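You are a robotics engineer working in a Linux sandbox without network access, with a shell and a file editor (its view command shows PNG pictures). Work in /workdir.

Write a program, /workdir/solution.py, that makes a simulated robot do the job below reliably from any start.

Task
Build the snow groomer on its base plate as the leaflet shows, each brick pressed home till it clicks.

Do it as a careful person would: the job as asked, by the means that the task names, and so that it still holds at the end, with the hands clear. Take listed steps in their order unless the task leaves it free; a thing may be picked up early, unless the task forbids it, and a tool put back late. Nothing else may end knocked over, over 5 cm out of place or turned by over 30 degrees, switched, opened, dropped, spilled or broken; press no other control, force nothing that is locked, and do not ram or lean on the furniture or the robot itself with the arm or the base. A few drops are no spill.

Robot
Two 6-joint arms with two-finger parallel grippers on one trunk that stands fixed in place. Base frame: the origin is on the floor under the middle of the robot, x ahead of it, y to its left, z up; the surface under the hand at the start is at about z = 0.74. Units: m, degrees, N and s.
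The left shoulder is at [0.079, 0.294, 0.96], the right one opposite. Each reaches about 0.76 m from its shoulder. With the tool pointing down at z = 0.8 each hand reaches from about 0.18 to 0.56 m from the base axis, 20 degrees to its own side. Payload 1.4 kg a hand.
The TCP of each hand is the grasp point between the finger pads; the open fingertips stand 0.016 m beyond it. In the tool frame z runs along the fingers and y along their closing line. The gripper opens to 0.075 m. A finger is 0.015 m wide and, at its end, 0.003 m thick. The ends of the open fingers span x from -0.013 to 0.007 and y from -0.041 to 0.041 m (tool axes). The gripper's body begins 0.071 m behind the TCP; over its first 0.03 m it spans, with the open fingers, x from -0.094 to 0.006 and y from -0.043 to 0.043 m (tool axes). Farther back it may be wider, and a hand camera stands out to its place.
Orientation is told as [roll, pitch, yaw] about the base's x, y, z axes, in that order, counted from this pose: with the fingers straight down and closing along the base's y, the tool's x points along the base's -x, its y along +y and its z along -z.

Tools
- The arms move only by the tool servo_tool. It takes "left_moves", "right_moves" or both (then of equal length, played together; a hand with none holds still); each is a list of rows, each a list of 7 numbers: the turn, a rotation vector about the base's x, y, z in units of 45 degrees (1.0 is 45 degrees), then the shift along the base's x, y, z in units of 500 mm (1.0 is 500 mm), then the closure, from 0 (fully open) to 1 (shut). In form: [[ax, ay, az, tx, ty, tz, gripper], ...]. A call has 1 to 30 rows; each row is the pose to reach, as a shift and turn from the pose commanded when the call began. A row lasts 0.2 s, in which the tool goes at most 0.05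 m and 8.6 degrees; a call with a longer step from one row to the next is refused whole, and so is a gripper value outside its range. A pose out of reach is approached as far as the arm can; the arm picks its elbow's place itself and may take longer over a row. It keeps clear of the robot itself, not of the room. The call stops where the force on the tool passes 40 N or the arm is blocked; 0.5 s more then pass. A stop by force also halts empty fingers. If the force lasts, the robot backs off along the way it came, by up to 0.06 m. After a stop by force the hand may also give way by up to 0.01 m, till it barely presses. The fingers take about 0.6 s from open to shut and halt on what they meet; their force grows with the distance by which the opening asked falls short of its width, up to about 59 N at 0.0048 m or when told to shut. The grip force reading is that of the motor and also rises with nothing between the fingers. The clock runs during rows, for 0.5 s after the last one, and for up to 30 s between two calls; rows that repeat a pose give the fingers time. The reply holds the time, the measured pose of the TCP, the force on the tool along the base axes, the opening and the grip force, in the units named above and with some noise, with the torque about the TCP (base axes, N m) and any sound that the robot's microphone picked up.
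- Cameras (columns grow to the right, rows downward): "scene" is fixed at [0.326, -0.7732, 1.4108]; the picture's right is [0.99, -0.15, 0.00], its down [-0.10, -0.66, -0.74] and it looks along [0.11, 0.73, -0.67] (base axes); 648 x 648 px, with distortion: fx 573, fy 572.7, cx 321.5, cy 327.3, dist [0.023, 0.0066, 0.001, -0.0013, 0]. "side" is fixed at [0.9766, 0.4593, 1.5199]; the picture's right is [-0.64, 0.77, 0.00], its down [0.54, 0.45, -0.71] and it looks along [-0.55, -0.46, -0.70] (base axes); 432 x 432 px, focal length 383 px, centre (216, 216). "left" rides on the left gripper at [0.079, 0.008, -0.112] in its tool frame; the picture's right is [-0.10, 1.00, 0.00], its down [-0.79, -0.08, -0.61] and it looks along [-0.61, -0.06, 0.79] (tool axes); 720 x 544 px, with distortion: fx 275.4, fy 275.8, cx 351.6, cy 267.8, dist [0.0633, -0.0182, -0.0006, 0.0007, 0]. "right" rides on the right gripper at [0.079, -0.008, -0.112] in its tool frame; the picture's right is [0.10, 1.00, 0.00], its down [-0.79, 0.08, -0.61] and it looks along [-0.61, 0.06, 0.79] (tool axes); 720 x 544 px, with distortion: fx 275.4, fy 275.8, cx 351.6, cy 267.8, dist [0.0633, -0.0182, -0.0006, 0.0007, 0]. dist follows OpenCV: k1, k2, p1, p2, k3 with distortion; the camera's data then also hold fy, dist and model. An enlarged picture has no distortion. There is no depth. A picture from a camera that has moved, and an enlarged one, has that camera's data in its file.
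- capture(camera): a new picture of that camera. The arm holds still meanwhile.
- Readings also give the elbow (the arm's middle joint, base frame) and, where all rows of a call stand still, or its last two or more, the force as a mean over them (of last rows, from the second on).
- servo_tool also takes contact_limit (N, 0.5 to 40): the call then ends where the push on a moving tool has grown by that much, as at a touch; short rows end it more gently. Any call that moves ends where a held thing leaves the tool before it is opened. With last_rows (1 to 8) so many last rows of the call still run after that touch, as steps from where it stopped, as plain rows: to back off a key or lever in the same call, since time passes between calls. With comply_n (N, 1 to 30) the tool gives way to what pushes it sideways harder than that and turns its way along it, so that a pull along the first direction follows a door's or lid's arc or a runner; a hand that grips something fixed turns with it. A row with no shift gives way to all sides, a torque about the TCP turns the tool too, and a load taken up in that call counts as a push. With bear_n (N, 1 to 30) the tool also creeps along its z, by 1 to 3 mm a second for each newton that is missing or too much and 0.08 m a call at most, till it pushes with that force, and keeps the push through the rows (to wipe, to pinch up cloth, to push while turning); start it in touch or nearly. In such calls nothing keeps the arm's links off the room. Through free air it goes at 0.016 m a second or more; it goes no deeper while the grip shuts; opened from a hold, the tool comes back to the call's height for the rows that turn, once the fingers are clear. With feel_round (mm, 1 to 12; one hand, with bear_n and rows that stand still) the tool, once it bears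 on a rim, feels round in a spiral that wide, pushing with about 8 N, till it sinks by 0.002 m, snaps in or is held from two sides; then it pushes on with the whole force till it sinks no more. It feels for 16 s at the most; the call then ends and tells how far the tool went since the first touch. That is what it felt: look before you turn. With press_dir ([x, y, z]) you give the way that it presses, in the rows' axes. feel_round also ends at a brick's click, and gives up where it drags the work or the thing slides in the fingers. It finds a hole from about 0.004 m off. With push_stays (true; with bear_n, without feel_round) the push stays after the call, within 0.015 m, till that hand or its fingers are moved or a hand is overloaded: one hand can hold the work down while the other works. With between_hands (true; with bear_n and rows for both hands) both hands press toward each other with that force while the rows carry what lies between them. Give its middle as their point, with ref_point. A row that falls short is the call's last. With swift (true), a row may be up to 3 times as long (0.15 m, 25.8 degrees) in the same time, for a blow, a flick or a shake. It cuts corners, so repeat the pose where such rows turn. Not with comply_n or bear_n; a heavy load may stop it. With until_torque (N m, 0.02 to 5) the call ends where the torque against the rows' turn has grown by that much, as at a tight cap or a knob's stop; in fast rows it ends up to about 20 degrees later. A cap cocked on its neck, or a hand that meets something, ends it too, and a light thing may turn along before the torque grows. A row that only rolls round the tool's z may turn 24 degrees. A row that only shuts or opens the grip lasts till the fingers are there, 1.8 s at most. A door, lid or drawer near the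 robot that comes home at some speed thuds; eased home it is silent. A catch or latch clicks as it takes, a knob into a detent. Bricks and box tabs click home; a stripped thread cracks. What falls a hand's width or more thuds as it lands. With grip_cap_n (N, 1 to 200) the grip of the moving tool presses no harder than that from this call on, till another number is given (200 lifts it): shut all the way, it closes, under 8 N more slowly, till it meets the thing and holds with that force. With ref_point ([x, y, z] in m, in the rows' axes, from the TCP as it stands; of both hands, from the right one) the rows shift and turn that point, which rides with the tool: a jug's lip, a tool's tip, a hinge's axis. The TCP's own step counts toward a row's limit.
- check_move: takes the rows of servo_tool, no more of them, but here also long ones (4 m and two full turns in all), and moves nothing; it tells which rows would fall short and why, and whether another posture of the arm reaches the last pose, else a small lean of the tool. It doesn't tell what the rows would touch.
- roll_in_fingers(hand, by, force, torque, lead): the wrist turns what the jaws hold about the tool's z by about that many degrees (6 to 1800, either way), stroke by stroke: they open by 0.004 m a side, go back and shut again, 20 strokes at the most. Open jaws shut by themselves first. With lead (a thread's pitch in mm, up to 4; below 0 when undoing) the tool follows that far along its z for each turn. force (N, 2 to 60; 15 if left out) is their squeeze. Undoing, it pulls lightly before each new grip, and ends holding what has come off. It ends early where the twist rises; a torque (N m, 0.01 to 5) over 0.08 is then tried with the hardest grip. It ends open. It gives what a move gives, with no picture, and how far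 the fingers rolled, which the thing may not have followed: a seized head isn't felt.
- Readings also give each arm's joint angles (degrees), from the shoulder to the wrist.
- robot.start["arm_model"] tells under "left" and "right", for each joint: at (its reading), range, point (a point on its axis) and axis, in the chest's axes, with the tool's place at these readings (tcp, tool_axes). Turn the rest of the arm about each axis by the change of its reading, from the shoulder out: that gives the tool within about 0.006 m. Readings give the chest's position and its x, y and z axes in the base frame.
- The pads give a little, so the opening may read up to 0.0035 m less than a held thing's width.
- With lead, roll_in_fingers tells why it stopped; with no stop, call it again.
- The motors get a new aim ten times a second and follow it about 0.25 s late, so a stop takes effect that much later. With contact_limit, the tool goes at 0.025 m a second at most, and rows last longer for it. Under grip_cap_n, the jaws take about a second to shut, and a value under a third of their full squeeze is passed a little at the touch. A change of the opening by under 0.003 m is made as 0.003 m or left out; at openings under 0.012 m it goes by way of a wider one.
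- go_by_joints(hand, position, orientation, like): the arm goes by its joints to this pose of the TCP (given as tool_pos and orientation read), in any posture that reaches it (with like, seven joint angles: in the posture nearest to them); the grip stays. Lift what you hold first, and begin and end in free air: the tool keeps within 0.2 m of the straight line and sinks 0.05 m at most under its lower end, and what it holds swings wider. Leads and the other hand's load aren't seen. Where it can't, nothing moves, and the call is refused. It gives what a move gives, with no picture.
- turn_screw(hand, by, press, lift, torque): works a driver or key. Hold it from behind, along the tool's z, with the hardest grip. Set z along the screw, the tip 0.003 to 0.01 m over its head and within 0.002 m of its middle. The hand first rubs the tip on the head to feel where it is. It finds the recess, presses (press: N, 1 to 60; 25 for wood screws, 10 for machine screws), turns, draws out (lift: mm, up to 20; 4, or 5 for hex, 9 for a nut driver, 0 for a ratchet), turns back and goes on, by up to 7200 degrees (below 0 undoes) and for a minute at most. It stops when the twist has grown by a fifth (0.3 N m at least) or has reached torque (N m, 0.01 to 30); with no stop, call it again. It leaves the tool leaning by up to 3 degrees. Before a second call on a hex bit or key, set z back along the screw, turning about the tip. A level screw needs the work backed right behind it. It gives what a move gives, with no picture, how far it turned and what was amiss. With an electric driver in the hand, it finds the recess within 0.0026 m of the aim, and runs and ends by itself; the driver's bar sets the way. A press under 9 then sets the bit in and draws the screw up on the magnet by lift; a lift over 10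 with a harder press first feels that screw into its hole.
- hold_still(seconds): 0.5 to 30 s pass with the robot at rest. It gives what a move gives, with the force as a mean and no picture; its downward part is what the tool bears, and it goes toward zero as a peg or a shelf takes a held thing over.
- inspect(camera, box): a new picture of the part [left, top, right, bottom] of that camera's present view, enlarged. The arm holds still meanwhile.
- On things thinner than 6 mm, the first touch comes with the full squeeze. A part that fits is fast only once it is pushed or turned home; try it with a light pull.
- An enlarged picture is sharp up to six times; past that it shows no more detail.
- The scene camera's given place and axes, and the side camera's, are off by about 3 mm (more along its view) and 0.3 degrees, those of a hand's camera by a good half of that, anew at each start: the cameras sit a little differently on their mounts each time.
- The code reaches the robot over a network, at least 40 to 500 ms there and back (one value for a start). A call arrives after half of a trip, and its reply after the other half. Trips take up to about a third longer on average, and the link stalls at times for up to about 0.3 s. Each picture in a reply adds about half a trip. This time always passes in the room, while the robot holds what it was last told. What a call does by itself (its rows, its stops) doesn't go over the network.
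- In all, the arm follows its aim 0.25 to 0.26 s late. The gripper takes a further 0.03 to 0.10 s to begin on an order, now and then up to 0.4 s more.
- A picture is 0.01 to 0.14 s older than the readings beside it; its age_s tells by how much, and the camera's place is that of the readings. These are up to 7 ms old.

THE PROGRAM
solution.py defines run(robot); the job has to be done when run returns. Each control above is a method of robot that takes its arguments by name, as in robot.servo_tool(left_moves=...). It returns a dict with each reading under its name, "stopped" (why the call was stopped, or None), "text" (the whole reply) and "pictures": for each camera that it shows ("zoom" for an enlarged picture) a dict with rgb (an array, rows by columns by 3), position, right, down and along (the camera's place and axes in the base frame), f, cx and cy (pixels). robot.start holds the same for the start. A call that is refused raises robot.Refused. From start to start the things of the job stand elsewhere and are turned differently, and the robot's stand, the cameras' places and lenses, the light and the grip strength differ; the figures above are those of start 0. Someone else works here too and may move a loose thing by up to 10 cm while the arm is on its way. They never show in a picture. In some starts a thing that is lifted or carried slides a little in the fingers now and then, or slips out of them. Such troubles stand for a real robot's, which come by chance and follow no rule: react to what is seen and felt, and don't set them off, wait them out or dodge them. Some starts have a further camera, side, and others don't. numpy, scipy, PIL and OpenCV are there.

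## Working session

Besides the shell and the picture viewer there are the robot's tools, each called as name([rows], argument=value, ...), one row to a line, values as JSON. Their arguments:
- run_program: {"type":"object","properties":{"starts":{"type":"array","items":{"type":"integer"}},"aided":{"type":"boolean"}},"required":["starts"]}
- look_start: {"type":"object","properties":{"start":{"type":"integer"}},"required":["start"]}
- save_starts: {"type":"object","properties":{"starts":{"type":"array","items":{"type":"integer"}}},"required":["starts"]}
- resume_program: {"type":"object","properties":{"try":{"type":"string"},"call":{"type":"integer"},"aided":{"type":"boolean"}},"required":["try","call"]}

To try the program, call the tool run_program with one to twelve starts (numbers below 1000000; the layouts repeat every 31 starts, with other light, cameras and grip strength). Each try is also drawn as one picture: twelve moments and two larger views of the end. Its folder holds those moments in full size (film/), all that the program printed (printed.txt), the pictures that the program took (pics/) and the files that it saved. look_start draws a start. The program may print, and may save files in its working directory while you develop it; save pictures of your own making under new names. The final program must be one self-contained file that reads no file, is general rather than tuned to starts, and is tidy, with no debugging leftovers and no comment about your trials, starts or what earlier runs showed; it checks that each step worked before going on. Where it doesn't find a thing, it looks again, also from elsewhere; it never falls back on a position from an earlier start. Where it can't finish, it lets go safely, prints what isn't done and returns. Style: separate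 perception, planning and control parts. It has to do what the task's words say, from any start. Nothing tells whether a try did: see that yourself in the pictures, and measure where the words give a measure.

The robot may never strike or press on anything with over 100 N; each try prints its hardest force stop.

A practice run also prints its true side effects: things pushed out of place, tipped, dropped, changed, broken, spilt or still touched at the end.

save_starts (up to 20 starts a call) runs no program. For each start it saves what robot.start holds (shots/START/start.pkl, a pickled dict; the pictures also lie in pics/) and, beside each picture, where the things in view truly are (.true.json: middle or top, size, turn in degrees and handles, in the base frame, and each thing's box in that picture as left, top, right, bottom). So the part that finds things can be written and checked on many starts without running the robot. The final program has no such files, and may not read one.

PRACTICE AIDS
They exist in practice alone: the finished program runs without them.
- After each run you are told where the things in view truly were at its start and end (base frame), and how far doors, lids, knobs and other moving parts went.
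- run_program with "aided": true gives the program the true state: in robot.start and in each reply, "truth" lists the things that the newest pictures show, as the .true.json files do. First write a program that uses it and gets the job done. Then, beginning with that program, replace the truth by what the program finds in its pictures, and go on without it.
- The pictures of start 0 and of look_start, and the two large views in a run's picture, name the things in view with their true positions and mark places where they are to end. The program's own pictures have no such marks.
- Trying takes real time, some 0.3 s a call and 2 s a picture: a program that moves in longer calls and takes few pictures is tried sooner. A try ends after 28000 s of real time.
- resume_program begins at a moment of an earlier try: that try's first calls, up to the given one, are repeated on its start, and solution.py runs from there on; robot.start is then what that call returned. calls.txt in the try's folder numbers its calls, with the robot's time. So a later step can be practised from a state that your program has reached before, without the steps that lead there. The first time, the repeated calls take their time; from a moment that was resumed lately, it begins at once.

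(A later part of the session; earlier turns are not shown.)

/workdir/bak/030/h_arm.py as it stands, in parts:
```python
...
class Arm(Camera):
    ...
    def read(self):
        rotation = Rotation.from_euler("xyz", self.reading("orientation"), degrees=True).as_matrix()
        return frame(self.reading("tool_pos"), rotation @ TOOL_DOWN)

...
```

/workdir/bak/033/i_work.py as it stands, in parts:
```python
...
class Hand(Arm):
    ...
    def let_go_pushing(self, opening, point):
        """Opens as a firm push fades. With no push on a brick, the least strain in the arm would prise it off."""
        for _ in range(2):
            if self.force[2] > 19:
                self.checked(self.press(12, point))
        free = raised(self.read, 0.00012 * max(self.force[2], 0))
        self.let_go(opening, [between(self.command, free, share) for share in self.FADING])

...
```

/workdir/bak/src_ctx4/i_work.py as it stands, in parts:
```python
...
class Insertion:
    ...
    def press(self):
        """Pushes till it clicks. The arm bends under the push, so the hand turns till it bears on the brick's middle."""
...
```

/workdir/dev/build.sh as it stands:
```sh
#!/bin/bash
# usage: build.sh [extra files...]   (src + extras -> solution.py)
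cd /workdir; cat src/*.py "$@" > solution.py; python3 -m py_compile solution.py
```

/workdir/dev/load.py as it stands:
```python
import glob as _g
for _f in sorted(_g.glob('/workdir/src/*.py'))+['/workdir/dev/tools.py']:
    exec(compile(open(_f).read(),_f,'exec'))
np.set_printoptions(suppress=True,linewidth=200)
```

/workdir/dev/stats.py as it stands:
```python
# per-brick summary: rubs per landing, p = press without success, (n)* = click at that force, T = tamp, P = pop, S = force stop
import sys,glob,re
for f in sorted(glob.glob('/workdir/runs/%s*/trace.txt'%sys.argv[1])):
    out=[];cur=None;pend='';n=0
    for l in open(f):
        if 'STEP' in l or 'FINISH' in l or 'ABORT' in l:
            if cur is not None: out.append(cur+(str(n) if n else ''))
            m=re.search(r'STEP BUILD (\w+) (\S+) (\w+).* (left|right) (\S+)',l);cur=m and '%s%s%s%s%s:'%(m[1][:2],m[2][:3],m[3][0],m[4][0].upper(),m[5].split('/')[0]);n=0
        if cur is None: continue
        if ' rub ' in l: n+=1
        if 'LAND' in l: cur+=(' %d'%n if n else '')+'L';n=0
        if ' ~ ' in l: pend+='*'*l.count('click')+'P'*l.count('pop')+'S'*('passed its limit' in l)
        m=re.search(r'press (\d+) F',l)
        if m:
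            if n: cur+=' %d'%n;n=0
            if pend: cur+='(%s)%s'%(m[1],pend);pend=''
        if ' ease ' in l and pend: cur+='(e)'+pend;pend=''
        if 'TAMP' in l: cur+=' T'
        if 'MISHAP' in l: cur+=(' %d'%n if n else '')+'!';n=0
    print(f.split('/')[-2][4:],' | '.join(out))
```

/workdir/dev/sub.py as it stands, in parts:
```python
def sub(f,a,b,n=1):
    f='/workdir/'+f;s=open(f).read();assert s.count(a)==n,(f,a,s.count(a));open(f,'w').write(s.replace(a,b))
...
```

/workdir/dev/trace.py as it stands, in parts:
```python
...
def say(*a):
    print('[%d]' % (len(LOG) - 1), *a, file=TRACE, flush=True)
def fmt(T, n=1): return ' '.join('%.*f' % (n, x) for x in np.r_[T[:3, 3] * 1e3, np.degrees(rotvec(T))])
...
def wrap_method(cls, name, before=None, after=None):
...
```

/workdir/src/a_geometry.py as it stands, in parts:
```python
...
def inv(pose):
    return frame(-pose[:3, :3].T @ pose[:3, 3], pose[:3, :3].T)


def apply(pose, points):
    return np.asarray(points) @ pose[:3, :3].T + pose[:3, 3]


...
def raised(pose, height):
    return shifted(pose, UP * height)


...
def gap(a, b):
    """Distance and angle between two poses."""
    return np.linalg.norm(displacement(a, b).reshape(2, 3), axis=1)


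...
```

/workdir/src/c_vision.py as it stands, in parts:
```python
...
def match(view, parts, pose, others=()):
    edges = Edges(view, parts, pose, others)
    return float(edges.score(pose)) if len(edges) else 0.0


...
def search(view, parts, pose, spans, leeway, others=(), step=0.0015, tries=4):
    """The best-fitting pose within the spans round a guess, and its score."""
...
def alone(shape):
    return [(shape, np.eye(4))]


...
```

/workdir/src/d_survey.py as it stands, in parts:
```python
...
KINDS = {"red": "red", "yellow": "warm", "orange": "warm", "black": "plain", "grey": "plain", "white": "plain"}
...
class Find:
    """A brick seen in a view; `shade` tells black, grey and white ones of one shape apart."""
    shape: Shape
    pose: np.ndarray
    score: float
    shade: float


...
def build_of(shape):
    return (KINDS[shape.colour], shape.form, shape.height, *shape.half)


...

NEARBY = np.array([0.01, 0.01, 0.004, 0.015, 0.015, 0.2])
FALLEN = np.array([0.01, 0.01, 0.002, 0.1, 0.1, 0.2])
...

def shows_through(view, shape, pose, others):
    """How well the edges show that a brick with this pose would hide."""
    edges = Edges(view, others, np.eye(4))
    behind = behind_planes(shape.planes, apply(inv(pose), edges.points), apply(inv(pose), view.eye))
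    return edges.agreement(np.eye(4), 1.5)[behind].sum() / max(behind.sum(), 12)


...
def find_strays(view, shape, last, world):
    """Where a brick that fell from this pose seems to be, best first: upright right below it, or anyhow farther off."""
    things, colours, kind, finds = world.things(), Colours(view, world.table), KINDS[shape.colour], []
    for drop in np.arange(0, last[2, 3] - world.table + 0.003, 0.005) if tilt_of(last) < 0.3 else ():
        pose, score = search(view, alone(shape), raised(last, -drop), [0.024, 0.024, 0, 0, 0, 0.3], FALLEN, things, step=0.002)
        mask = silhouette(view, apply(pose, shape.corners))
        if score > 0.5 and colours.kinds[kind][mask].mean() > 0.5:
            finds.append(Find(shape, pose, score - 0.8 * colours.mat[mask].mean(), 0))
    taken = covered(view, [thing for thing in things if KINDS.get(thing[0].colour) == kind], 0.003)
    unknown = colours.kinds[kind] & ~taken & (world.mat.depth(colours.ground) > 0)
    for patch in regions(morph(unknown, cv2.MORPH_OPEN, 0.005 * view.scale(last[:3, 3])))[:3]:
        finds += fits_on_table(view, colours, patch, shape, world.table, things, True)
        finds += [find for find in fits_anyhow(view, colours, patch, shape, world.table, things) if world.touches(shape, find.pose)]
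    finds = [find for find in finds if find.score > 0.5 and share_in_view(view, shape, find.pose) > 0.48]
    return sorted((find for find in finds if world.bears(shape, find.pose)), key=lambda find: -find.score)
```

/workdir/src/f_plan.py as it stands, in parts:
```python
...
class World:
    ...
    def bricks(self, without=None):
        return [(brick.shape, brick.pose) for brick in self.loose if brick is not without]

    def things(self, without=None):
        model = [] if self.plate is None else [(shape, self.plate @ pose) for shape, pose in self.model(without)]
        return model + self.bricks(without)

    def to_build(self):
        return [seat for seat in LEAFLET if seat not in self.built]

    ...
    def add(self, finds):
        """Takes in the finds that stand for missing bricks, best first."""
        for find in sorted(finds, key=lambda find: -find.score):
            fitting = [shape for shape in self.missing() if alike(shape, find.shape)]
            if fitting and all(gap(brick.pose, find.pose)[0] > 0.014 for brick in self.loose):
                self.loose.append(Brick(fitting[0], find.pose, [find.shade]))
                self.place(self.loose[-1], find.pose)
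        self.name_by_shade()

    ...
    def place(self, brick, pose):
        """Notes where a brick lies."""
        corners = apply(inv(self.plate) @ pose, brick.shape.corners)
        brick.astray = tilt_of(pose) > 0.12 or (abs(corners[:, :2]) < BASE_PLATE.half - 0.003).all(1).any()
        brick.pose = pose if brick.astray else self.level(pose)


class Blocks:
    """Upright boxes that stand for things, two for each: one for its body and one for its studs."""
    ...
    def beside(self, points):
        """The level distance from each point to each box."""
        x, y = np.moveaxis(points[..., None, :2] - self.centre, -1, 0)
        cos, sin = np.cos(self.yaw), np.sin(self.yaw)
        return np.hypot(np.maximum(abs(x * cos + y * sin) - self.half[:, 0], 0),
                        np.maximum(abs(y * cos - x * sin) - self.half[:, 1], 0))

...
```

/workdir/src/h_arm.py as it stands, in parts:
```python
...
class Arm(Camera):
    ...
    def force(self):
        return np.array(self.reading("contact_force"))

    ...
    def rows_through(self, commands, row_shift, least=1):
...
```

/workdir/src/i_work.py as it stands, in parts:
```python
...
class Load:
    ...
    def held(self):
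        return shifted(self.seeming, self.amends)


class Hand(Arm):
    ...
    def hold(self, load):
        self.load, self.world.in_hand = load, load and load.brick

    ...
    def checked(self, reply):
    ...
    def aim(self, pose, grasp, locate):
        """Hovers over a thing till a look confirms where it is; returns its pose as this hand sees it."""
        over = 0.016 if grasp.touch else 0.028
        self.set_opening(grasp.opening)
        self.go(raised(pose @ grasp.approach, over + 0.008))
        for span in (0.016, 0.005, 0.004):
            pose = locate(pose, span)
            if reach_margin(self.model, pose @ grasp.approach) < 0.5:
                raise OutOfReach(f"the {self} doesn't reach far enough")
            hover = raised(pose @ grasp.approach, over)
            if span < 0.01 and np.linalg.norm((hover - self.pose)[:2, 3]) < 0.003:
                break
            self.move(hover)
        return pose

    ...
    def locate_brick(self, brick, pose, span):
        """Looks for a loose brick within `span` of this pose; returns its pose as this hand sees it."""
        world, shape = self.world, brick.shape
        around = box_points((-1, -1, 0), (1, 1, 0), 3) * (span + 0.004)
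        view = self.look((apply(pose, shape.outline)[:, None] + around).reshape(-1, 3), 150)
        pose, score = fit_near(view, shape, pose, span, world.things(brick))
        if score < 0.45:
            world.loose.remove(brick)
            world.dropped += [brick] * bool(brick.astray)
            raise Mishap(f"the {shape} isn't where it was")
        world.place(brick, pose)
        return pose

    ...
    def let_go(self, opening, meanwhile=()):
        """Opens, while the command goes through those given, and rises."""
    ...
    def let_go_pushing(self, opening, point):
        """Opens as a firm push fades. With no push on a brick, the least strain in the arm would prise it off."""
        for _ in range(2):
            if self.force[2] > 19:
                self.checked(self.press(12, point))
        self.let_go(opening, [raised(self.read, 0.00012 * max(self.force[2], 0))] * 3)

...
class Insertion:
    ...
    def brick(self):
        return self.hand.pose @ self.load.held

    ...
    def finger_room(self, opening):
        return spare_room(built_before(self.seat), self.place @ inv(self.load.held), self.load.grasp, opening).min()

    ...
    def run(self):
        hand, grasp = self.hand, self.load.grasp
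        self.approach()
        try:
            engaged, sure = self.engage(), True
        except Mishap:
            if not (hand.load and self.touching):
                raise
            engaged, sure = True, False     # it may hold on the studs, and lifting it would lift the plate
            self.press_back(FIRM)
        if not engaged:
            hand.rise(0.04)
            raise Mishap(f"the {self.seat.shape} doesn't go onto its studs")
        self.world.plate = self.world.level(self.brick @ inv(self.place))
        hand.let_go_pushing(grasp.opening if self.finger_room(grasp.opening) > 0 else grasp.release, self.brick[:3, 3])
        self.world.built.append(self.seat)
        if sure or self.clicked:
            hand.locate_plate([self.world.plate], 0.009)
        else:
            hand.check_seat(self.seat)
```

View /workdir/runs/036_start162/film.png

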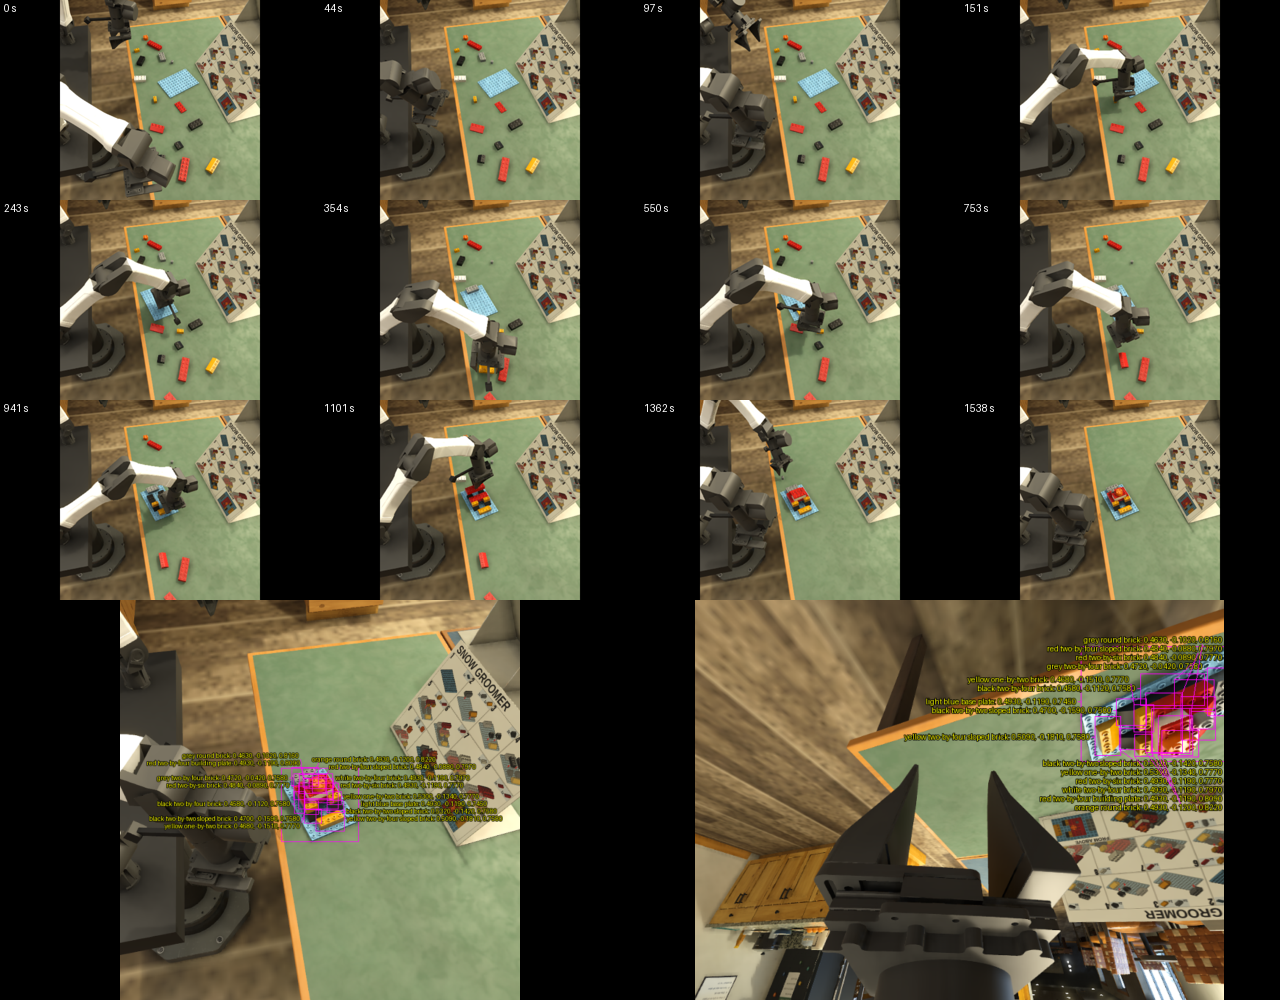

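```bash
cd /workdir; sed -n '15,19p;65,100p' runs/036_start162/trace.txt | cut -c1-170; echo ......; sed -n '340,445p' runs/036_start163/trace.txt | cut -c1-170; cat dev/pics.py
```

```text
[54]    found red 2x6 0.79/-0.7, orange round 0.73/-0.6, yellow 1x2 0.76/-0.3, white 2x4 0.71/-1.3, white 2x4 0.60/-0.4, white 2x4 0.76/0.3 | missing 2
[54]    scatter 1.7
[54] CAL right [-0.5, -0.1, 0.3, -1.4, -1.4, 0.6, 0.6, 0.0, 0.4] [0.2, 0.4, 3.1, -0.2, -1.3, -0.6, 0.5, -0.1, 0.4] tips True table 0.7409
[54] CAL left [0.3, -0.2, 0.5, 0.9, 1.9, -0.9, 0.6, 0.3, 0.7] [0.7, -3.1, 1.8, 0.5, 2.2, 1.7, -0.5, 0.1, -0.4] tips True table 0.7409
[59]    found grey round 0.55/-0.7, yellow 2x4 slope 0.55/-0.1 | missing 0
[142] STEP relay yellow 2x4 slope right 45/64 cost 6.9 from [ 0.655 -0.495] to [ 0.45 -0.49] t=305
[145]    near 0.59 9.9 -0.1 -2.5 -0.7 0.5 0.4
[147]    near 0.52 0.4 -2.2 0.0 0.1 0.5 0.4
[149]    near 0.54 0.8 0.3 0.1 -0.1 -0.3 -0.4
[151]    shut 62.6 1.2 0.1 0.4 0.0 0.0 -0.3
[153]    held 0.49 5.5 0.3 0.0 -0.0 0.0 0.0
[155]    held 0.51 0.1 -0.5 -0.0 0.0 -0.0 -0.0
[160] STEP BUILD yellow 2x4 slope right 0/64 cost 0.7 from [ 0.449 -0.491] to [0.08 0.  ] t=344
[163]    near 0.51 -5.9 0.2 -0.6 -0.2 0.3 -0.1
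[165]    near 0.53 -0.8 -0.1 -0.7 -0.1 0.2 -0.1
[167]    shut 62.6 -1.1 0.1 -0.9 0.2 -0.0 -0.2
[170]    held 0.47 -1.9 -0.5 -0.7 -0.1 0.5 0.2
[173]    held 0.46 0.2 -0.0 0.3 -0.0 0.0 0.0
[173]    model 0.75 -0.4 -0.2 -2.1 -0.3 -0.1 0.2
[173]    Ew -0.8 1.1 25.4 0.5 0.5 -0.2 | off 1.36 sc 0.46 0.75 F -0.5 0.0 1.4
[175]    E -1.7 -0.1 7.3 0.1 0.1 -0.2 | off 1.75 sc 0.46 0.70 F 0.1 -0.8 1.3
[175]    LAND -1.7 -0.1 7.3 T2.0
[176]      n 0.9 0.0 -4.9 -> -1.6 0.1 3.7 lead 1.5 -0.2 -1.3 F 4.6
[177]    Et -1.7 -0.2 4.4 0.1 0.1 -0.2 | off 1.69 sc 0.46 0.74 F -0.7 -0.2 4.6
[177]    rub aim 0.0 T2.0
[178]      n 3.8 0.0 1.0 -> 1.1 -0.2 4.3 lead 2.5 0.4 -0.4 F 3.1
[179]      n -3.2 0.0 0.4 -> 0.9 0.1 4.3 lead -0.4 0.2 0.0 F 6.5
[180]      n -3.0 0.0 1.0 -> 0.7 1.2 5.2 lead -3.3 -0.9 0.1 F 4.7
[181]    Et 0.8 0.0 4.7 0.8 0.1 -0.2 | off 0.80 sc 0.46 0.74 F 3.0 1.4 4.7
[181]    rub aim 0.0 T2.0
[182]      n -2.9 -0.0 1.0 -> -0.7 -0.6 5.0 lead -4.5 -0.1 0.8 F 3.3
[183]      n -1.4 0.0 0.5 -> -2.8 -1.1 5.0 lead -3.8 0.5 1.3 F 1.0
[184]      n 4.0 0.0 -0.9 -> -2.3 -1.2 4.8 lead -0.3 0.5 0.6 F 0.9
[185]    Et -2.4 -0.3 4.9 0.3 0.0 -0.2 | off 2.48 sc 0.46 0.74 F -4.6 -1.7 0.9
[185]    rub aim 0.0 T2.0
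[186]      n 4.0 0.0 -0.8 -> 0.9 0.5 4.4 lead 0.1 -0.1 0.1 F 0.2
[187]      n -3.0 0.0 -0.7 -> 0.7 0.4 4.5 lead -2.8 0.1 -0.8 F 3.9
[188]      n -2.8 0.0 0.8 -> -0.0 1.0 4.9 lead -4.9 -0.4 -0.4 F 5.8
[189]    Et 0.8 -0.0 4.9 1.2 0.0 -0.2 | off 0.78 sc 0.46 0.74 F 3.5 1.4 5.8
[189]    rub aim 0.6 T2.0
[190]      n -2.9 0.6 1.0 -> -1.8 0.6 5.1 lead -5.1 -0.0 0.5 F 2.3
......
[510] STEP BUILD red 2x6 brick right 20/32 cost 4.5 from [ 0.612 -0.43 ] to [0. 0.] t=849
[512]    near 0.87 0.7 -0.7 -6.5 -0.2 -0.1 -0.0
[514]    near 0.86 -1.2 -0.2 -1.3 -0.1 -0.1 0.1
[516]    shut 30.8 -2.5 0.0 -2.2 0.1 -0.6 0.1
[519]    held 0.84 -0.3 0.9 -1.2 0.1 -0.0 0.0
[521]    model 0.71 0.8 1.9 -2.3 0.1 -0.5 -0.1
[521]    Ew -0.4 4.2 38.5 -0.1 0.1 0.4 | off 4.18 sc 0.84 0.71 F -1.2 -1.6 -0.8
[523]    E 0.9 4.2 30.3 -0.0 0.2 0.3 | off 4.24 sc 0.84 0.71 F -1.3 -1.0 1.5
[525]    E 0.9 2.5 7.0 0.3 -0.1 -0.2 | off 2.75 sc 0.84 0.71 F -0.8 -0.8 0.4
[527]    E 1.2 2.5 6.6 0.4 -0.0 -0.2 | off 2.85 sc 0.84 0.70 F -0.7 0.6 0.9
[529]    E 0.4 -0.1 5.9 0.3 -0.1 -0.5 | off 0.60 sc 0.84 0.72 F 1.8 2.3 -1.3
[531]    E 0.7 -0.5 6.1 0.2 -0.0 -0.2 | off 0.95 sc 0.84 0.71 F -1.3 0.1 -0.5
[531]    LAND 0.7 -0.5 6.1 T2.0
[532]      n -0.4 0.0 -3.7 -> 1.1 0.1 5.3 lead -1.3 -0.6 -1.3 F 1.2
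[533]    Et 0.9 -0.6 5.8 0.3 0.0 -0.2 | off 1.09 sc 0.84 0.71 F 0.3 0.7 1.2
[533]    rub aim 0.0 T2.0
[534]      n 1.2 0.6 -1.5 -> 1.6 -0.6 3.6 lead -0.5 0.6 -0.7 F 1.9
[535]    Et 1.1 -0.7 4.1 0.3 0.1 -0.2 | off 1.30 sc 0.84 0.72 F -1.7 -0.6 1.9
[535]    rub aim 0.0 T2.0
[536]      n -3.2 0.6 -0.0 -> 1.2 0.3 4.8 lead -3.5 0.3 -1.6 F 3.2
[537]      n -3.3 0.0 0.5 -> 1.3 0.8 5.0 lead -7.0 -0.3 -1.3 F 4.7
[538]      n 0.8 0.0 1.0 -> 0.7 0.5 5.2 lead -5.6 -0.1 -0.7 F 0.1
[539]    Et 0.7 -0.6 4.9 1.2 0.7 -0.1 | off 0.94 sc 0.84 0.73 F 1.2 0.2 0.1
[539]    rub aim 0.0 T2.0
[540]      n 1.4 0.6 -1.1 -> 0.4 0.6 3.3 lead -2.6 -0.7 -0.5 F 2.7
[541]    Et 0.2 -0.1 3.6 0.9 0.3 -0.0 | off 0.18 sc 0.84 0.72 F -1.0 -0.5 2.7
[542]      n 1.6 0.0 0.0 -> 0.9 -0.1 3.2 lead -1.0 -0.7 -0.5 F 2.1
[543]    press 18 F 3.6 1.6 14.3 T -0.02 0.18 0.03
[544]       ~ {}  heard: click
[544]    press 30 F 7.6 2.2 24.1 T 0.02 0.12 0.05
[544]    RELEASE full F 7.6 2.2 24.1
[545]    press 12 F 3.5 0.2 16.1 T 0.16 -0.19 -0.02
[545] MISHAP the robot refused a call: row 1 steps farther than a row can; nothing moved
[547]    found  | missing 1
[550]    found  | missing 1
[552]    found  | missing 1
[553]    found  | missing 1
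[555]    found  | missing 1
[557]    found  | missing 1
[559]    found  | missing 1
[562]    found  | missing 1
[564]    found  | missing 1
[566]    found  | missing 1
[569]    found  | missing 1
[571]    found  | missing 1
[573]    found  | missing 1
[576]    found  | missing 1
[578]    found  | missing 1
[580]    found  | missing 1
[583]    found  | missing 1
[585]    found  | missing 1
[587]    found  | missing 1
[590]    found  | missing 1
[592]    found  | missing 1
[594]    found  | missing 1
[594] STEP relay red 2x6 brick left 20/32 cost 5.7 from [0.415 0.345] to [ 0.49 -0.01] t=994
[596]    near 0.83 -1.4 0.2 -1.3 0.7 0.2 -0.1
[598]    near 0.82 -0.4 0.3 0.3 0.0 0.0 0.0
[600]    shut 30.8 -0.2 0.0 -0.2 0.0 0.0 0.0
[603]    held 0.80 0.1 -1.1 0.1 0.0 0.1 -0.1
[606]    held 0.78 -0.0 -0.0 0.0 -0.0 -0.0 0.0
[613]    found  | missing 1
[616]    found  | missing 1
[618]    found  | missing 1
[619]    found  | missing 1
[621]    found  | missing 1
[623]    found  | missing 1
[625]    found  | missing 1
[628]    found  | missing 1
[630]    found  | missing 1
[632]    found  | missing 1
[635]    found  | missing 1
[637]    found  | missing 1
[639]    found  | missing 1
[642]    found  | missing 1
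[644]    found  | missing 1
[646]    found  | missing 1
[649]    found  | missing 1
[651]    found  | missing 1
[653]    found  | missing 1
[656]    found  | missing 1
[658]    found  | missing 1
[660]    found  | missing 1
[660] STEP BUILD red 2x6 brick right 0/32 cost 0.9 from [ 0.492 -0.011] to [0. 0.] t=1112
[663]    near 0.84 1.5 -5.0 -4.7 -0.5 -0.1 0.3
[665]    near 0.84 0.7 -1.2 -1.0 -0.0 -0.1 0.1
[667]    shut 30.8 0.2 0.0 -1.3 0.1 0.0 -0.3
[670]    held 0.79 0.2 1.1 -0.4 -0.1 0.1 -0.0
[672]    model 0.68 10.9 -5.2 -3.4 -0.3 -0.4 -0.7
[672]    Ew 13.5 9.4 40.4 0.2 -0.6 1.4 | off 17.05 sc 0.79 0.68 F 1.4 1.0 -0.5
[674]    E -0.6 5.3 26.2 0.2 -0.2 -0.1 | off 5.31 sc 0.79 0.69 F 2.4 2.2 -0.9
[675]       ~ {'contact_limit': 10} contact
[676]       ~ {'contact_limit': 18} contact
[678]    model 0.75 -1.0 -1.1 0.5 0.0 0.0 0.2
[678]    Ew -0.8 3.9 33.4 0.1 -0.1 -0.3 | off 4.00 sc 0.79 0.75 F 3.5 0.6 -2.1
[680]    E 1.2 2.3 30.9 -0.1 0.3 -0.3 | off 2.49 sc 0.79 0.71 F -2.3 -0.9 -0.2
[681]       ~ {'contact_limit': 10} contact
[682]       ~ {'contact_limit': 18} contact
[685]    model 0.74 -0.4 -0.2 0.8 -0.0 0.1 0.0
[685]    Ew 1.5 2.1 35.9 -0.0 0.2 -0.1 | off 2.33 sc 0.79 0.74 F 0.1 0.1 -1.4
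[687]    E 2.9 2.3 30.7 -0.3 0.1 0.0 | off 3.40 sc 0.79 0.70 F -0.7 -0.9 1.0
[688]       ~ {'contact_limit': 10} contact
[689]       ~ {'contact_limit': 18} contact
[692]    model 0.75 0.2 -0.1 0.8 0.0 0.0 -0.1
[692]    Ew 0.2 3.0 33.8 0.1 -0.0 0.1 | off 2.96 sc 0.79 0.75 F 0.7 0.6 -1.5
[693] MISHAP the red 2x6 brick touches something on its way in
import sys
exec(open('/workdir/dev/load.py').read()); import pickle; exec(open('/workdir/dev/logs.py').read())
L=load_log(sys.argv[1]); ims=[]
for i in map(int,sys.argv[2:]):
    while not (L[i][0] in('capture','inspect') and L[i][2].get('pictures')): i+=1
    c=list(L[i][2]['pictures'])[0]
    im=cv2.imread(pic_path(L,i,c)); im=cv2.resize(im,(440,332)); cv2.putText(im,str(i),(5,25),0,0.8,(0,255,255),2); ims.append(im)
while len(ims)%3: ims.append(0*ims[0])
cv2.imwrite('/tmp/m.png',np.vstack([np.hstack(ims[i:i+3]) for i in range(0,len(ims),3)]))
```

```bash
cd /workdir; cat > /tmp/sc.py <<'E'
import glob,re,collections,numpy as np
near=collections.defaultdict(list);held=collections.defaultdict(list)
for f in sorted(glob.glob('runs/03[01236]_*/trace.txt')):
    sh=None;cur=[];ch=[]
    def flush():
        if sh and cur: near[sh].append((max(cur),f[5:17],i0))
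        if sh and ch: held[sh].append((max(ch),f[5:17],i0))
    for l in open(f):
        m=re.match(r'\[(\d+)\] STEP (BUILD|relay) (.*?) (left|right) ',l)
        if m or 'STEP drag' in l:
            flush();sh=m and m.group(3);i0=m and m.group(1);cur=[];ch=[]
        m=re.search(r'near (\d\.\d+)',l)
        if m: cur.append(float(m.group(1)))
        m=re.search(r'held (\d\.\d+)',l)
        if m: ch.append(float(m.group(1)))
    flush()
for d,n in((near,'near'),(held,'held')):
  for s,v in d.items():
    v=sorted(x for x in v if x[0]>.4);a=np.array([x[0] for x in v])
    print(n,'%-20s'%s,len(a),np.percentile(a,[5,25,50,90]).round(2),[x for x in v[:4]] if n=='near' else [x[0] for x in v[:6]])
E
python3 /tmp/sc.py; python3 dev/pics.py 036_start162 58 59 145 149 163 170; sed -n '/^def search/,$p' src/c_vision.py
```

```text
near black 2x4 brick      99 [0.75 0.78 0.81 0.84] [(0.68, '031_start143', '304'), (0.73, '036_start157', '255'), (0.74, '030_start139', '284'), (0.75, '033_start152', '250')]
near red 2x6 brick        218 [0.81 0.83 0.84 0.86] [(0.74, '030_start132', '504'), (0.75, '030_start138', '713'), (0.78, '033_start152', '449'), (0.79, '030_start134', '688')]
near grey 2x4 brick       54 [0.76 0.78 0.81 0.86] [(0.71, '030_start133', '100'), (0.71, '031_start140', '87'), (0.76, '031_start143', '106'), (0.76, '033_start150', '73')]
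near yellow 2x4 slope     53 [0.78 0.82 0.84 0.88] [(0.53, '036_start162', '160'), (0.59, '036_start162', '142'), (0.77, '036_start157', '155'), (0.78, '030_start134', '302')]
near black 2x2 slope      98 [0.73 0.77 0.8  0.85] [(0.7, '036_start161', '208'), (0.71, '033_start152', '221'), (0.71, '036_start157', '177'), (0.72, '033_start149', '147')]
near yellow 1x2 brick     106 [0.8  0.82 0.84 0.89] [(0.75, '031_start142', '318'), (0.76, '031_start143', '353'), (0.76, '036_start157', '49'), (0.78, '036_start161', '375')]
near white 2x4 brick      47 [0.79 0.81 0.83 0.85] [(0.79, '030_start139', '649'), (0.79, '030_start139', '668'), (0.79, '036_start157', '67'), (0.79, '036_start161', '576')]
near red 2x4 plate        46 [0.83 0.84 0.86 0.89] [(0.8, '036_start161', '617'), (0.83, '030_start139', '888'), (0.83, '033_start155', '551'), (0.84, '030_start133', '1055')]
near red 2x4 slope        45 [0.78 0.81 0.84 0.87] [(0.76, '036_start148', '805'), (0.77, '036_start161', '684'), (0.78, '036_start161', '668'), (0.79, '031_start144', '613')]
near grey round brick     43 [0.7  0.76 0.78 0.83] [(0.63, '036_start157', '580'), (0.69, '030_start133', '1123'), (0.7, '030_start132', '650'), (0.7, '031_start143', '749')]
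near orange round brick   38 [0.81 0.82 0.85 0.87] [(0.78, '031_start143', '796'), (0.79, '036_start157', '636'), (0.81, '030_start132', '690'), (0.81, '030_start139', '1482')]
held black 2x4 brick      98 [0.67 0.71 0.76 0.81] [0.62, 0.63, 0.63, 0.64, 0.65, 0.67]
held red 2x6 brick        211 [0.77 0.79 0.8  0.84] [0.71, 0.72, 0.75, 0.75, 0.76, 0.76]
held grey 2x4 brick       54 [0.69 0.73 0.75 0.8 ] [0.58, 0.69, 0.69, 0.69, 0.7, 0.71]
held yellow 2x4 slope     52 [0.73 0.78 0.82 0.85] [0.47, 0.51, 0.72, 0.73, 0.73, 0.75]
held black 2x2 slope      96 [0.6  0.69 0.74 0.83] [0.48, 0.53, 0.58, 0.58, 0.6, 0.6]
held yellow 1x2 brick     106 [0.73 0.78 0.8  0.84] [0.67, 0.68, 0.71, 0.72, 0.72, 0.73]
held white 2x4 brick      47 [0.73 0.76 0.77 0.81] [0.71, 0.72, 0.73, 0.74, 0.74, 0.74]
held red 2x4 plate        45 [0.77 0.79 0.81 0.86] [0.75, 0.75, 0.77, 0.78, 0.78, 0.78]
held red 2x4 slope        45 [0.75 0.78 0.8  0.86] [0.72, 0.74, 0.75, 0.75, 0.76, 0.76]
held grey round brick     42 [0.59 0.62 0.64 0.7 ] [0.56, 0.56, 0.59, 0.59, 0.6, 0.6]
held orange round brick   38 [0.65 0.7  0.73 0.78] [0.63, 0.64, 0.65, 0.67, 0.67, 0.67]
def search(view, parts, pose, spans, leeway, others=(), step=0.0015, tries=4):
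    """The best-fitting pose within the spans round a guess, and its score."""
    edges = Edges(view, parts, pose, others)
    if len(edges) < 10:
        return pose, 0.0
    extent = max(np.sqrt(edges.points.var(0).sum()) * 1.2, 0.008)
    grid = pose_grid(pose, spans, [step] * 3 + [step / extent] * 3)
    blur = 0.55 * step * view.scale(pose[:3, 3])
    scores = edges.score(grid, blur, most=300)
    found = []
    for _ in range(tries):
        best = grid[scores.argmax()]
        start = edges.climb(best, leeway, max(2.0, 2 * blur))
        fitted = refine([view], parts, start, leeway, others, (max(2.5, blur), 2.5, 2, 1.5, 1.5), best)
        found.append((fitted, match(view, parts, fitted, others)))
        apart = np.linalg.norm(grid[:, :3, 3] - best[:3, 3], axis=1) + extent * np.linalg.norm(
            grid[:, :3, :3] - best[:3, :3], axis=(1, 2)) / np.sqrt(2)
        scores[apart < 2.5 * step] = -np.inf
        if not np.isfinite(scores.max()):
            break
    return max(found, key=lambda f: f[1])


def alone(shape):
    return [(shape, np.eye(4))]


FREE = np.array([0.01, 0.01, 0.01, 0.1, 0.1, 0.1])
ON_TABLE = np.array([0.01, 0.01, 0.002, 0.005, 0.005, 0.2])
```

View /tmp/m.png

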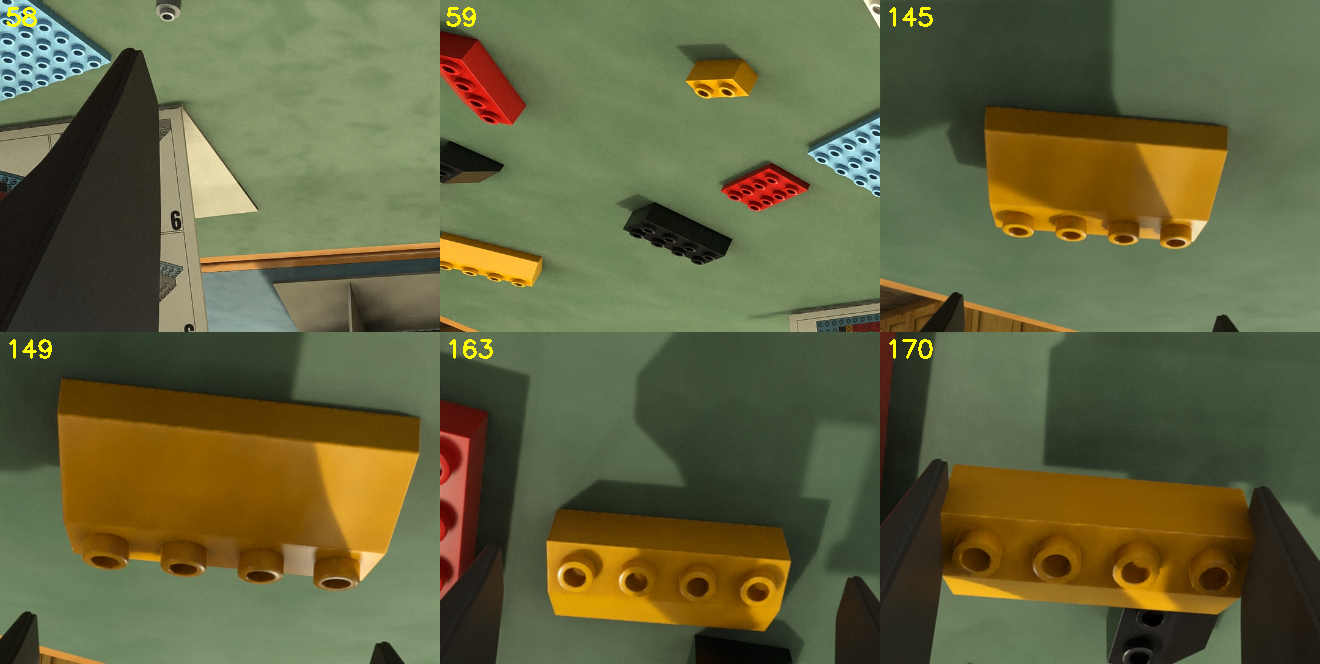

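```bash
cd /workdir; for s in 157 159 162; do echo == $s; grep -B7 -A3 "MISHAP.*\(touched something\|in the way\)" runs/036_start$s/trace.txt | cut -c1-150; done; echo; grep -A14 "STEP relay yellow 2x4 slope" runs/036_start148/trace.txt | cut -c1-150 | head -40; python3 dev/stats.py 036 | tail -30
```

```text
== 157
[392]    RELEASE full F 2.2 0.6 16.9
[395]    model 0.71 -1.4 0.6 -0.7 -0.1 0.2 -0.0
[395]    DONE short 0 q [13. 45. 79. 60. 92. 90.]
[395] STEP BUILD red 2x6 brick right 0/32 cost 0.8 from [ 0.369 -0.582] to [0. 0.] t=627
[397]    near 0.84 -9.4 0.6 -1.4 -0.2 0.7 -0.8
[399]    near 0.81 -0.9 -1.6 0.7 -0.2 0.0 -0.2
[401]    near 0.82 -0.2 0.4 -0.1 0.1 -0.0 -0.0
[404] MISHAP the right hand touched something on its way down
[406]    found  | missing 0
[406] STEP BUILD red 2x6 brick right 10/32 cost 0.8 from [ 0.359 -0.582] to [0. 0.] t=646
[408]    near 0.82 0.9 0.6 -3.0 -0.5 0.8 0.2
== 159
[208]    press 18 F 1.0 -0.5 16.4 T 0.04 -0.08 -0.02
[208]    RELEASE full F 1.0 -0.5 16.4
[211]    model 0.80 -1.6 -2.6 0.2 -0.1 -0.0 -0.1
[211]    DONE short 0 q [ 14.  55.  62.  60.  88. -62.]
[211] STEP relay black 2x2 slope right 35/32 cost 4.5 from [ 0.649 -0.404] to [ 0.53 -0.49] t=379
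[214]    near 0.83 -0.1 -3.5 0.3 -0.4 -0.5 0.1
[216]    near 0.80 0.4 0.0 1.2 0.0 -0.1 -0.1
[219] MISHAP the right hand touched something on its way down
[221]    found  | missing 0
[221] STEP relay black 2x2 slope right 40/32 cost 4.6 from [ 0.646 -0.406] to [ 0.53 -0.49] t=399
[223]    near 0.82 -0.9 -0.2 0.1 -0.4 -0.5 0.1
== 162
[78]    near 0.88 0.7 -2.1 -2.7 0.3 0.3 -0.7
[80]    near 0.88 -0.5 -2.2 -0.4 0.1 -0.1 -0.2
[82]    shut 62.6 -1.4 0.0 0.3 0.1 -0.3 -0.1
[85]    held 0.86 1.1 0.3 0.5 -0.2 -0.2 0.0
[87]    held 0.85 -0.1 -0.0 0.1 0.0 0.0 -0.0
[88]       ~ {'contact_limit': 10} contact
[89]       ~ {'contact_limit': 18} contact
[91] MISHAP something is in the way of the red 2x4 plate
[93]    held 0.87 0.1 -0.0 0.0 -0.2 -0.4 -0.1
[100]    found  | missing 0
[100] STEP drag right 30/25t cost 4.5 from [ 0.621 -0.016] to [ 0.49 -0.13] t=218

[140] STEP relay yellow 2x4 slope right 18/0t cost 15.1 from [ 0.767 -0.323] to [ 0.723 -0.321] t=258
[143]    near 0.82 0.0 -2.8 -5.3 -0.2 -0.4 -0.5
[145]    near 0.79 -0.3 -0.0 -0.3 0.0 -0.1 -0.0
[154] STRAY yellow 2x4 slope [('0.84', '-1.9 -1.0 -2.9 -0.0 -0.3 -0.2', np.True_), ('0.83', '-2.1 -0.8 -3.0 0.0 -0.2 -0.2', np.True_)]
[154] STEP relay yellow 2x4 slope right 53/32k cost 12.3 from [ 0.723 -0.319] to [0.51 0.01] t=287
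[156]    near 0.84 0.9 -0.4 -2.9 -0.1 -0.1 -0.2
[158]    near 0.82 1.9 1.2 0.0 0.0 -0.1 -0.2
[160]    shut 30.8 -0.3 0.0 0.4 0.0 0.0 0.2
[163]    held 0.72 -1.1 6.8 1.3 0.6 1.1 0.8
[165]    held 0.68 0.5 0.2 -0.1 0.2 -0.0 -0.0
[170] STEP BUILD yellow 2x4 slope left -20/64 cost 3.4 from [0.515 0.008] to [0.08 0.  ] t=318
[173]    near 0.91 1.6 -1.2 -1.1 0.2 -0.0 -0.8
[175]    near 0.89 1.5 -0.5 -0.3 -0.0 -0.2 -0.1
[177]    shut 62.6 -0.2 -0.1 1.3 -0.1 0.3 -0.3
[180]    held 0.87 -1.4 0.0 0.5 0.0 -0.0 0.0
[182]    model 0.81 0.9 1.4 -1.6 0.2 -0.3 0.3
[182]    Ew -3.8 2.0 21.5 -0.7 0.3 -0.5 | off 4.24 sc 0.87 0.81 F 1.8 -0.1 -0.1
[184]    E -0.4 0.8 12.3 -0.8 -5.8 0.2 | off 2.16 sc 0.87 0.70 F -0.1 0.1 0.6
[186]    model 0.52 -0.3 0.2 -2.7 -0.2 -1.1 0.1
start148 gr2x4bL0:L(30)* | ye2x4sL-20:L 1(99)* | bl2x2sL0:L 1(18)* | bl2x2sL0:L 4(18)* | bl2x4bL0:L 2(30)* | bl2x4bL0:L(30)* | ye1x2bL0:L 9L 8(18)* | ye1x2bL0:L 1(18)* | re2x6bL10:L 2(30)* | re2x6bL10:L(30)* | wh2x4bL10:L(30)*(12)P T(46)S T(46)S T(46)S T(46)S T(46)S T(46)S T(46)S T(e)* | re2x4pL10:L(18)* | re2x4sL0:L(30)* | grroubL0:L 1(18)* | orroubL0:L(30)*
start157 gr2x4bL10:L 2(30)* | ye2x4sR0:L(30)* | bl2x2sR10:L 1(18)* | bl2x2sR20:L 1(30)* | bl2x4bR-10:L(30)* | bl2x4bR0:L 2 1(30)* | ye1x2bR0:L(18)* | ye1x2bR0:L 1(18)* | re2x6bR0:! | re2x6bR10:L 1(30)* | re2x6bR0:L(30)* | wh2x4bR0:L 1(30)* | re2x4pR10:L 2(30)* | re2x4sR20:L(36)* | grroubR0:L 2(18)* | orroubR0:L(18)*
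start158 gr2x4bL0:L 2(30)* | ye2x4sR0:L 1(30)* | bl2x2sR0:L 1(18)* | bl2x2sR0:L 2(18)* | bl2x4bL20:L(30)* | bl2x4bR0:L(30)* | ye1x2bR0:L 1(18)* | ye1x2bR10:L 1(18)* | re2x6bR0:L(30)* | re2x6bR0:L(30)* | wh2x4bR0:L 1(18)* | re2x4pR20:L 2(30)* | re2x4sR20:L(30)* | grroubR0:L 1(18)* | orroubR0:L(18)*
start159 gr2x4bR0:L(30)* | ye2x4sR10:L 1(99)S(99)*S | bl2x2sR0:L 1(18)* | bl2x2sR0:L 1(18)* | bl2x4bR0:L 1(30)* | bl2x4bR0:L(30)* | ye1x2bR20:L(18)* | ye1x2bR-10:L 2(18)* | re2x6bR0:L 1(30)* | re2x6bR0:L(30)* | wh2x4bR0:L(30)* | re2x4pR0:L(30)* | re2x4sR0:L(99)S(99)S(99)S(12)* | grroubR0:L 1(18)* | orroubR0:L 2(18)S*
start160 gr2x4bR0:L 1(30)* | ye2x4sR0:L(30)* | bl2x2sR0:L(18)* | bl2x2sR0:L(18)* | bl2x4bR10:L 3(30)* | bl2x4bR0:L 1(30)* | ye1x2bR0:L 1(30)*P(12)* | ye1x2bR0:L 1(18)*P(12)* | re2x6bR0:L(18)P(99)S T(46)*S T(46)S T(46)S T(46)S T(46)S T(e)* | re2x6bR0:L 2(30)* | wh2x4bR0:L 1(18)* | re2x4pR0:L 1(30)* | re2x4sR0:L 2(99)* | grroubR0:L 6(18)* | orroubR0:L(30)*
start161 gr2x4bR10:L(30)* | ye2x4sR-10:L 3(36)* | bl2x2sR0:L 1(18)* | bl2x2sR0:L(36)* | bl2x4bR0:L 1(30)* | bl2x4bR0:L 2(30)* | ye1x2bR0:L 2(18)* | ye1x2bR0:L 1(18)* | re2x6bR0:L T(18)* | re2x6bR0:L(30)*(12)P T(46)S T(46)S T(46)S T(46)S | wh2x4bR0:L 1(18)*(30)* | re2x4pR10:L 8(30)* | re2x4sR0:L(30)* | grroubR10:L(18)* | orroubR0:L 1(18)*
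start162 gr2x4bL20:L(30)* | ye2x4sR0:L 9L 5(99)* | bl2x2sR0:L(18)* | bl2x2sR0:! | bl2x2sR10:L 1(18)* | bl2x4bR0:L(30)* | bl2x4bR0:L(18)* | ye1x2bR0:L 1(18)* | ye1x2bR-10:L(18)* | re2x6bR10:L(30)* | re2x6bR10:L(36)* | wh2x4bR10:L 5(18)* | re2x4pR0:L 1(30)* | re2x4sR0:L(30)* | grroubR0:L 2(18)* | orroubR0:L(18)*
start163 gr2x4bR0:L 1(30)* | ye2x4sR-10:L(99)*(12)P T(18)* | bl2x2sR0:L 1(18)* | bl2x2sR0:L 6(99)* | bl2x4bR0:L 5(30)* | bl2x4bR0:L 1(30)* | ye1x2bR0:L 1(18)* T(e)P* | ye1x2bR0:L 2(30)* | re2x6bR20:L 3(30)*! | re2x6bR0:! | re2x6bR0:! | re2x6bR10:! | re2x6bR10:! | re2x6bR0:! | re2x6bR0:! | re2x6bR10:! | re2x6bR10:! | re2x6bR-10:! | re2x6bR-10:! | re2x6bR20:! | re2x6bR0:! | re2x6bR0:! | re2x6bR10:!
```

```bash
cd /workdir; grep -h FINISH runs/036_*/trace.txt | cut -c1-60; cat > /tmp/e.py <<'E'
exec(open('/workdir/dev/sub.py').read())
sub('src/f_plan.py','''            if fitting and all(gap(brick.pose, find.pose)[0] > 0.014 for brick in self.loose):''','''            middle = apply(find.pose, find.shape.corners).mean(0)
            if fitting and Blocks(self.bricks()).beside(middle).min(initial=1) > 0.005:''')
sub('src/d_survey.py','''def shows_through(view, shape, pose, others):''','''def better_fit(view, shape, pose, score, shapes, others):
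    """A find near this pose, turned any way or of another of the shapes, that fits plainly better; else None."""
    finds = []
    for other in {build_of(s): s for s in [*shapes, shape] if KINDS[s.colour] == KINDS[shape.colour]}.values():
        spans = [0.02, 0.02, 0, 0, 0, other.period / 2 * (len(other.studs) > 1)]
        finds.append(Find(other, *search(view, alone(other), pose, spans, NEARBY, others, step=0.002)))
    best = max(finds, key=lambda find: find.score - 0.05 * (find.shape is not shape))
    return best if best.score > max(score + 0.1, SURE) else None


def shows_through(view, shape, pose, others):''')
sub('src/d_survey.py','''    score: float
    shade: float
''','''    score: float
    shade: float = 0.0
''')
sub('src/d_survey.py','score - 0.8 * colours.mat[mask].mean(), 0))','score - 0.8 * colours.mat[mask].mean()))')
sub('src/d_survey.py','''NEARBY = np.array(''','''SURE = 0.68     # a brick that is seen from close by scores this much, as a rule
NEARBY = np.array(''')
sub('src/i_work.py','''        if score < 0.45:
            world.loose.remove(brick)
''','''        find = None
        if score < SURE and not brick.astray:
            find = better_fit(view, shape, brick.pose, score, [seat.shape for seat in world.to_build()], world.things(brick))
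        if find and find.shape is shape:
            world.place(brick, find.pose)
            raise Misjudged(f"the {shape} lies otherwise than it seemed")
        if find or score < 0.45:
            world.loose.remove(brick)
''')
sub('src/i_work.py','''        self.let_go(opening, [raised(self.read, 0.00012 * max(self.force[2], 0))] * 3)''','''        free = raised(self.read, 0.00012 * max(self.force[2], 0))
        self.let_go(opening, self.rows_through([free] * 3, self.ROW_SHIFT))''')
sub('src/i_work.py','''        hand.let_go_pushing(grasp.opening if self.finger_room(grasp.opening) > 0 else grasp.release, self.brick[:3, 3])
        self.world.built.append(self.seat)
''','''        self.world.built.append(self.seat)
        hand.hold(None)
        hand.let_go_pushing(grasp.opening if self.finger_room(grasp.opening) > 0 else grasp.release, self.brick[:3, 3])
''')
sub('src/i_work.py','''                self.checked(self.press(12, point))''','''                self.press(12, point)''')
E
python3 /tmp/e.py; sed -i 's/OutOfReach/Misjudged/g' src/*.py; cat >> dev/trace.py <<'E'
wrap_method(None, 'better_fit', after=lambda r, view, shape, pose, score, shapes, others: say('   BETTER', shape, '%.2f' % score, r and (r.shape, '%.2f' % r.score, fmt(inv(pose) @ r.pose))))
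E
dev/build.sh dev/trace.py; cat dev/logs.py dev/cases.py
```

```text
[921] FINISH built 15 home 15 t=1478 plate 532.6 178.2 739.9
[659] FINISH built 15 home 15 t=1065 plate 427.1 -150.8 741.
[617] FINISH built 15 home 15 t=1100 plate 444.9 -119.6 740.
[705] FINISH built 15 home 15 t=1177 plate 472.7 -238.6 739.
[799] FINISH built 15 home 15 t=1461 plate 450.8 -120.7 740.
[782] FINISH built 15 home 15 t=1416 plate 464.4 -128.7 740.
[789] FINISH built 15 home 15 t=1538 plate 493.4 -118.3 740.
# offline helpers (exec after load.py)
import os,json,glob
def load_log(run): 
    run=glob.glob('/workdir/runs/%s*'%run)[0] if not os.path.isdir(run) else run
    L=pickle.load(open(run+'/log.pkl','rb'));load_log.run=run
    return L
def with_pics(L,i):
    r=dict(L[i][2]);r['pictures']={c:dict(p,rgb=cv2.imread(pic_path(L,i,c))[:,:,::-1].copy()) for c,p in r.get('pictures',{}).items()}
    return r
def pic_path(L,i,c='zoom'):
    if i==0: return '%s/pics/000_%s.png'%(load_log.run,c)
    files=sorted((f for f in glob.glob(load_log.run+'/pics/*.png') if '/000_' not in f),key=lambda f:int(os.path.basename(f).split('_')[0]))
    return files[sum(bool(x[2].get('pictures')) for x in L[1:i])]
def read_pose(r,n): return frame(r[n+'_tool_pos'],Rotation.from_euler('xyz',r[n+'_orientation'],degrees=True).as_matrix()@TOOL_DOWN)
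class Replay:
    class Refused(Exception): pass
    class End(BaseException): pass
    def __init__(s,run,stop=None):
        s.L=load_log(run);s.i=0;s.start=with_pics(s.L,0);s.stop=stop or len(s.L)-1
    def __getattr__(s,name):
        def f(**k):
            if s.i>=s.stop: raise s.End()
            s.i+=1
            assert s.L[s.i][0]==name,(s.i,s.L[s.i][0],name)
            return with_pics(s.L,s.i)
        return f
# offline cases: exec after load.py
exec(open('/workdir/dev/logs.py').read())
SH={s.name:s for s in NAMES.values()}
_L={}
def cases(kind,pats=('*',)):
    out=[]
    for p in pats:
        for f in sorted(glob.glob('/workdir/data/cases_%s.pkl'%p)): out+=[c for c in pickle.load(open(f,'rb')) if c['kind']==kind]
        for f in sorted(glob.glob('/workdir/runs/%s/cases.pkl'%p)): out+=[dict(c,run=f.split('/')[-2]) for c in pickle.load(open(f,'rb')) if c['kind']==kind]
    return out
def view_of(c):
    if c['run'] not in _L: _L[c['run']]=load_log('/workdir/runs/'+c['run'])
    load_log.run='/workdir/runs/'+c['run'];L=_L[c['run']];i=c['i']
    v=View(list(with_pics(L,i)['pictures'].values())[0]);v.pose,v.tool,v.blockers=c['pose'],c['tool'],c['blockers']
    if 'mask' in c: v.hand_mask=np.unpackbits(c['mask'])[:v.valid.size].reshape(v.valid.shape)>0
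    return v
def world_of(c):
    w=World();w.plate,w.table=c['plate'],c['table'];w.built=[LEAFLET[i] for i in c['built']];w.loose=[Brick(SH[n],p) for n,p in c['loose']];return w
def sheet(ims,n=3,size=(480,363)):
    ims=[cv2.resize(i,size,interpolation=cv2.INTER_AREA) for i in ims]
    while len(ims)%n: ims.append(0*ims[0])
    cv2.imwrite('/tmp/m.png',np.vstack([np.hstack(ims[i:i+n]) for i in range(0,len(ims),n)]))
```

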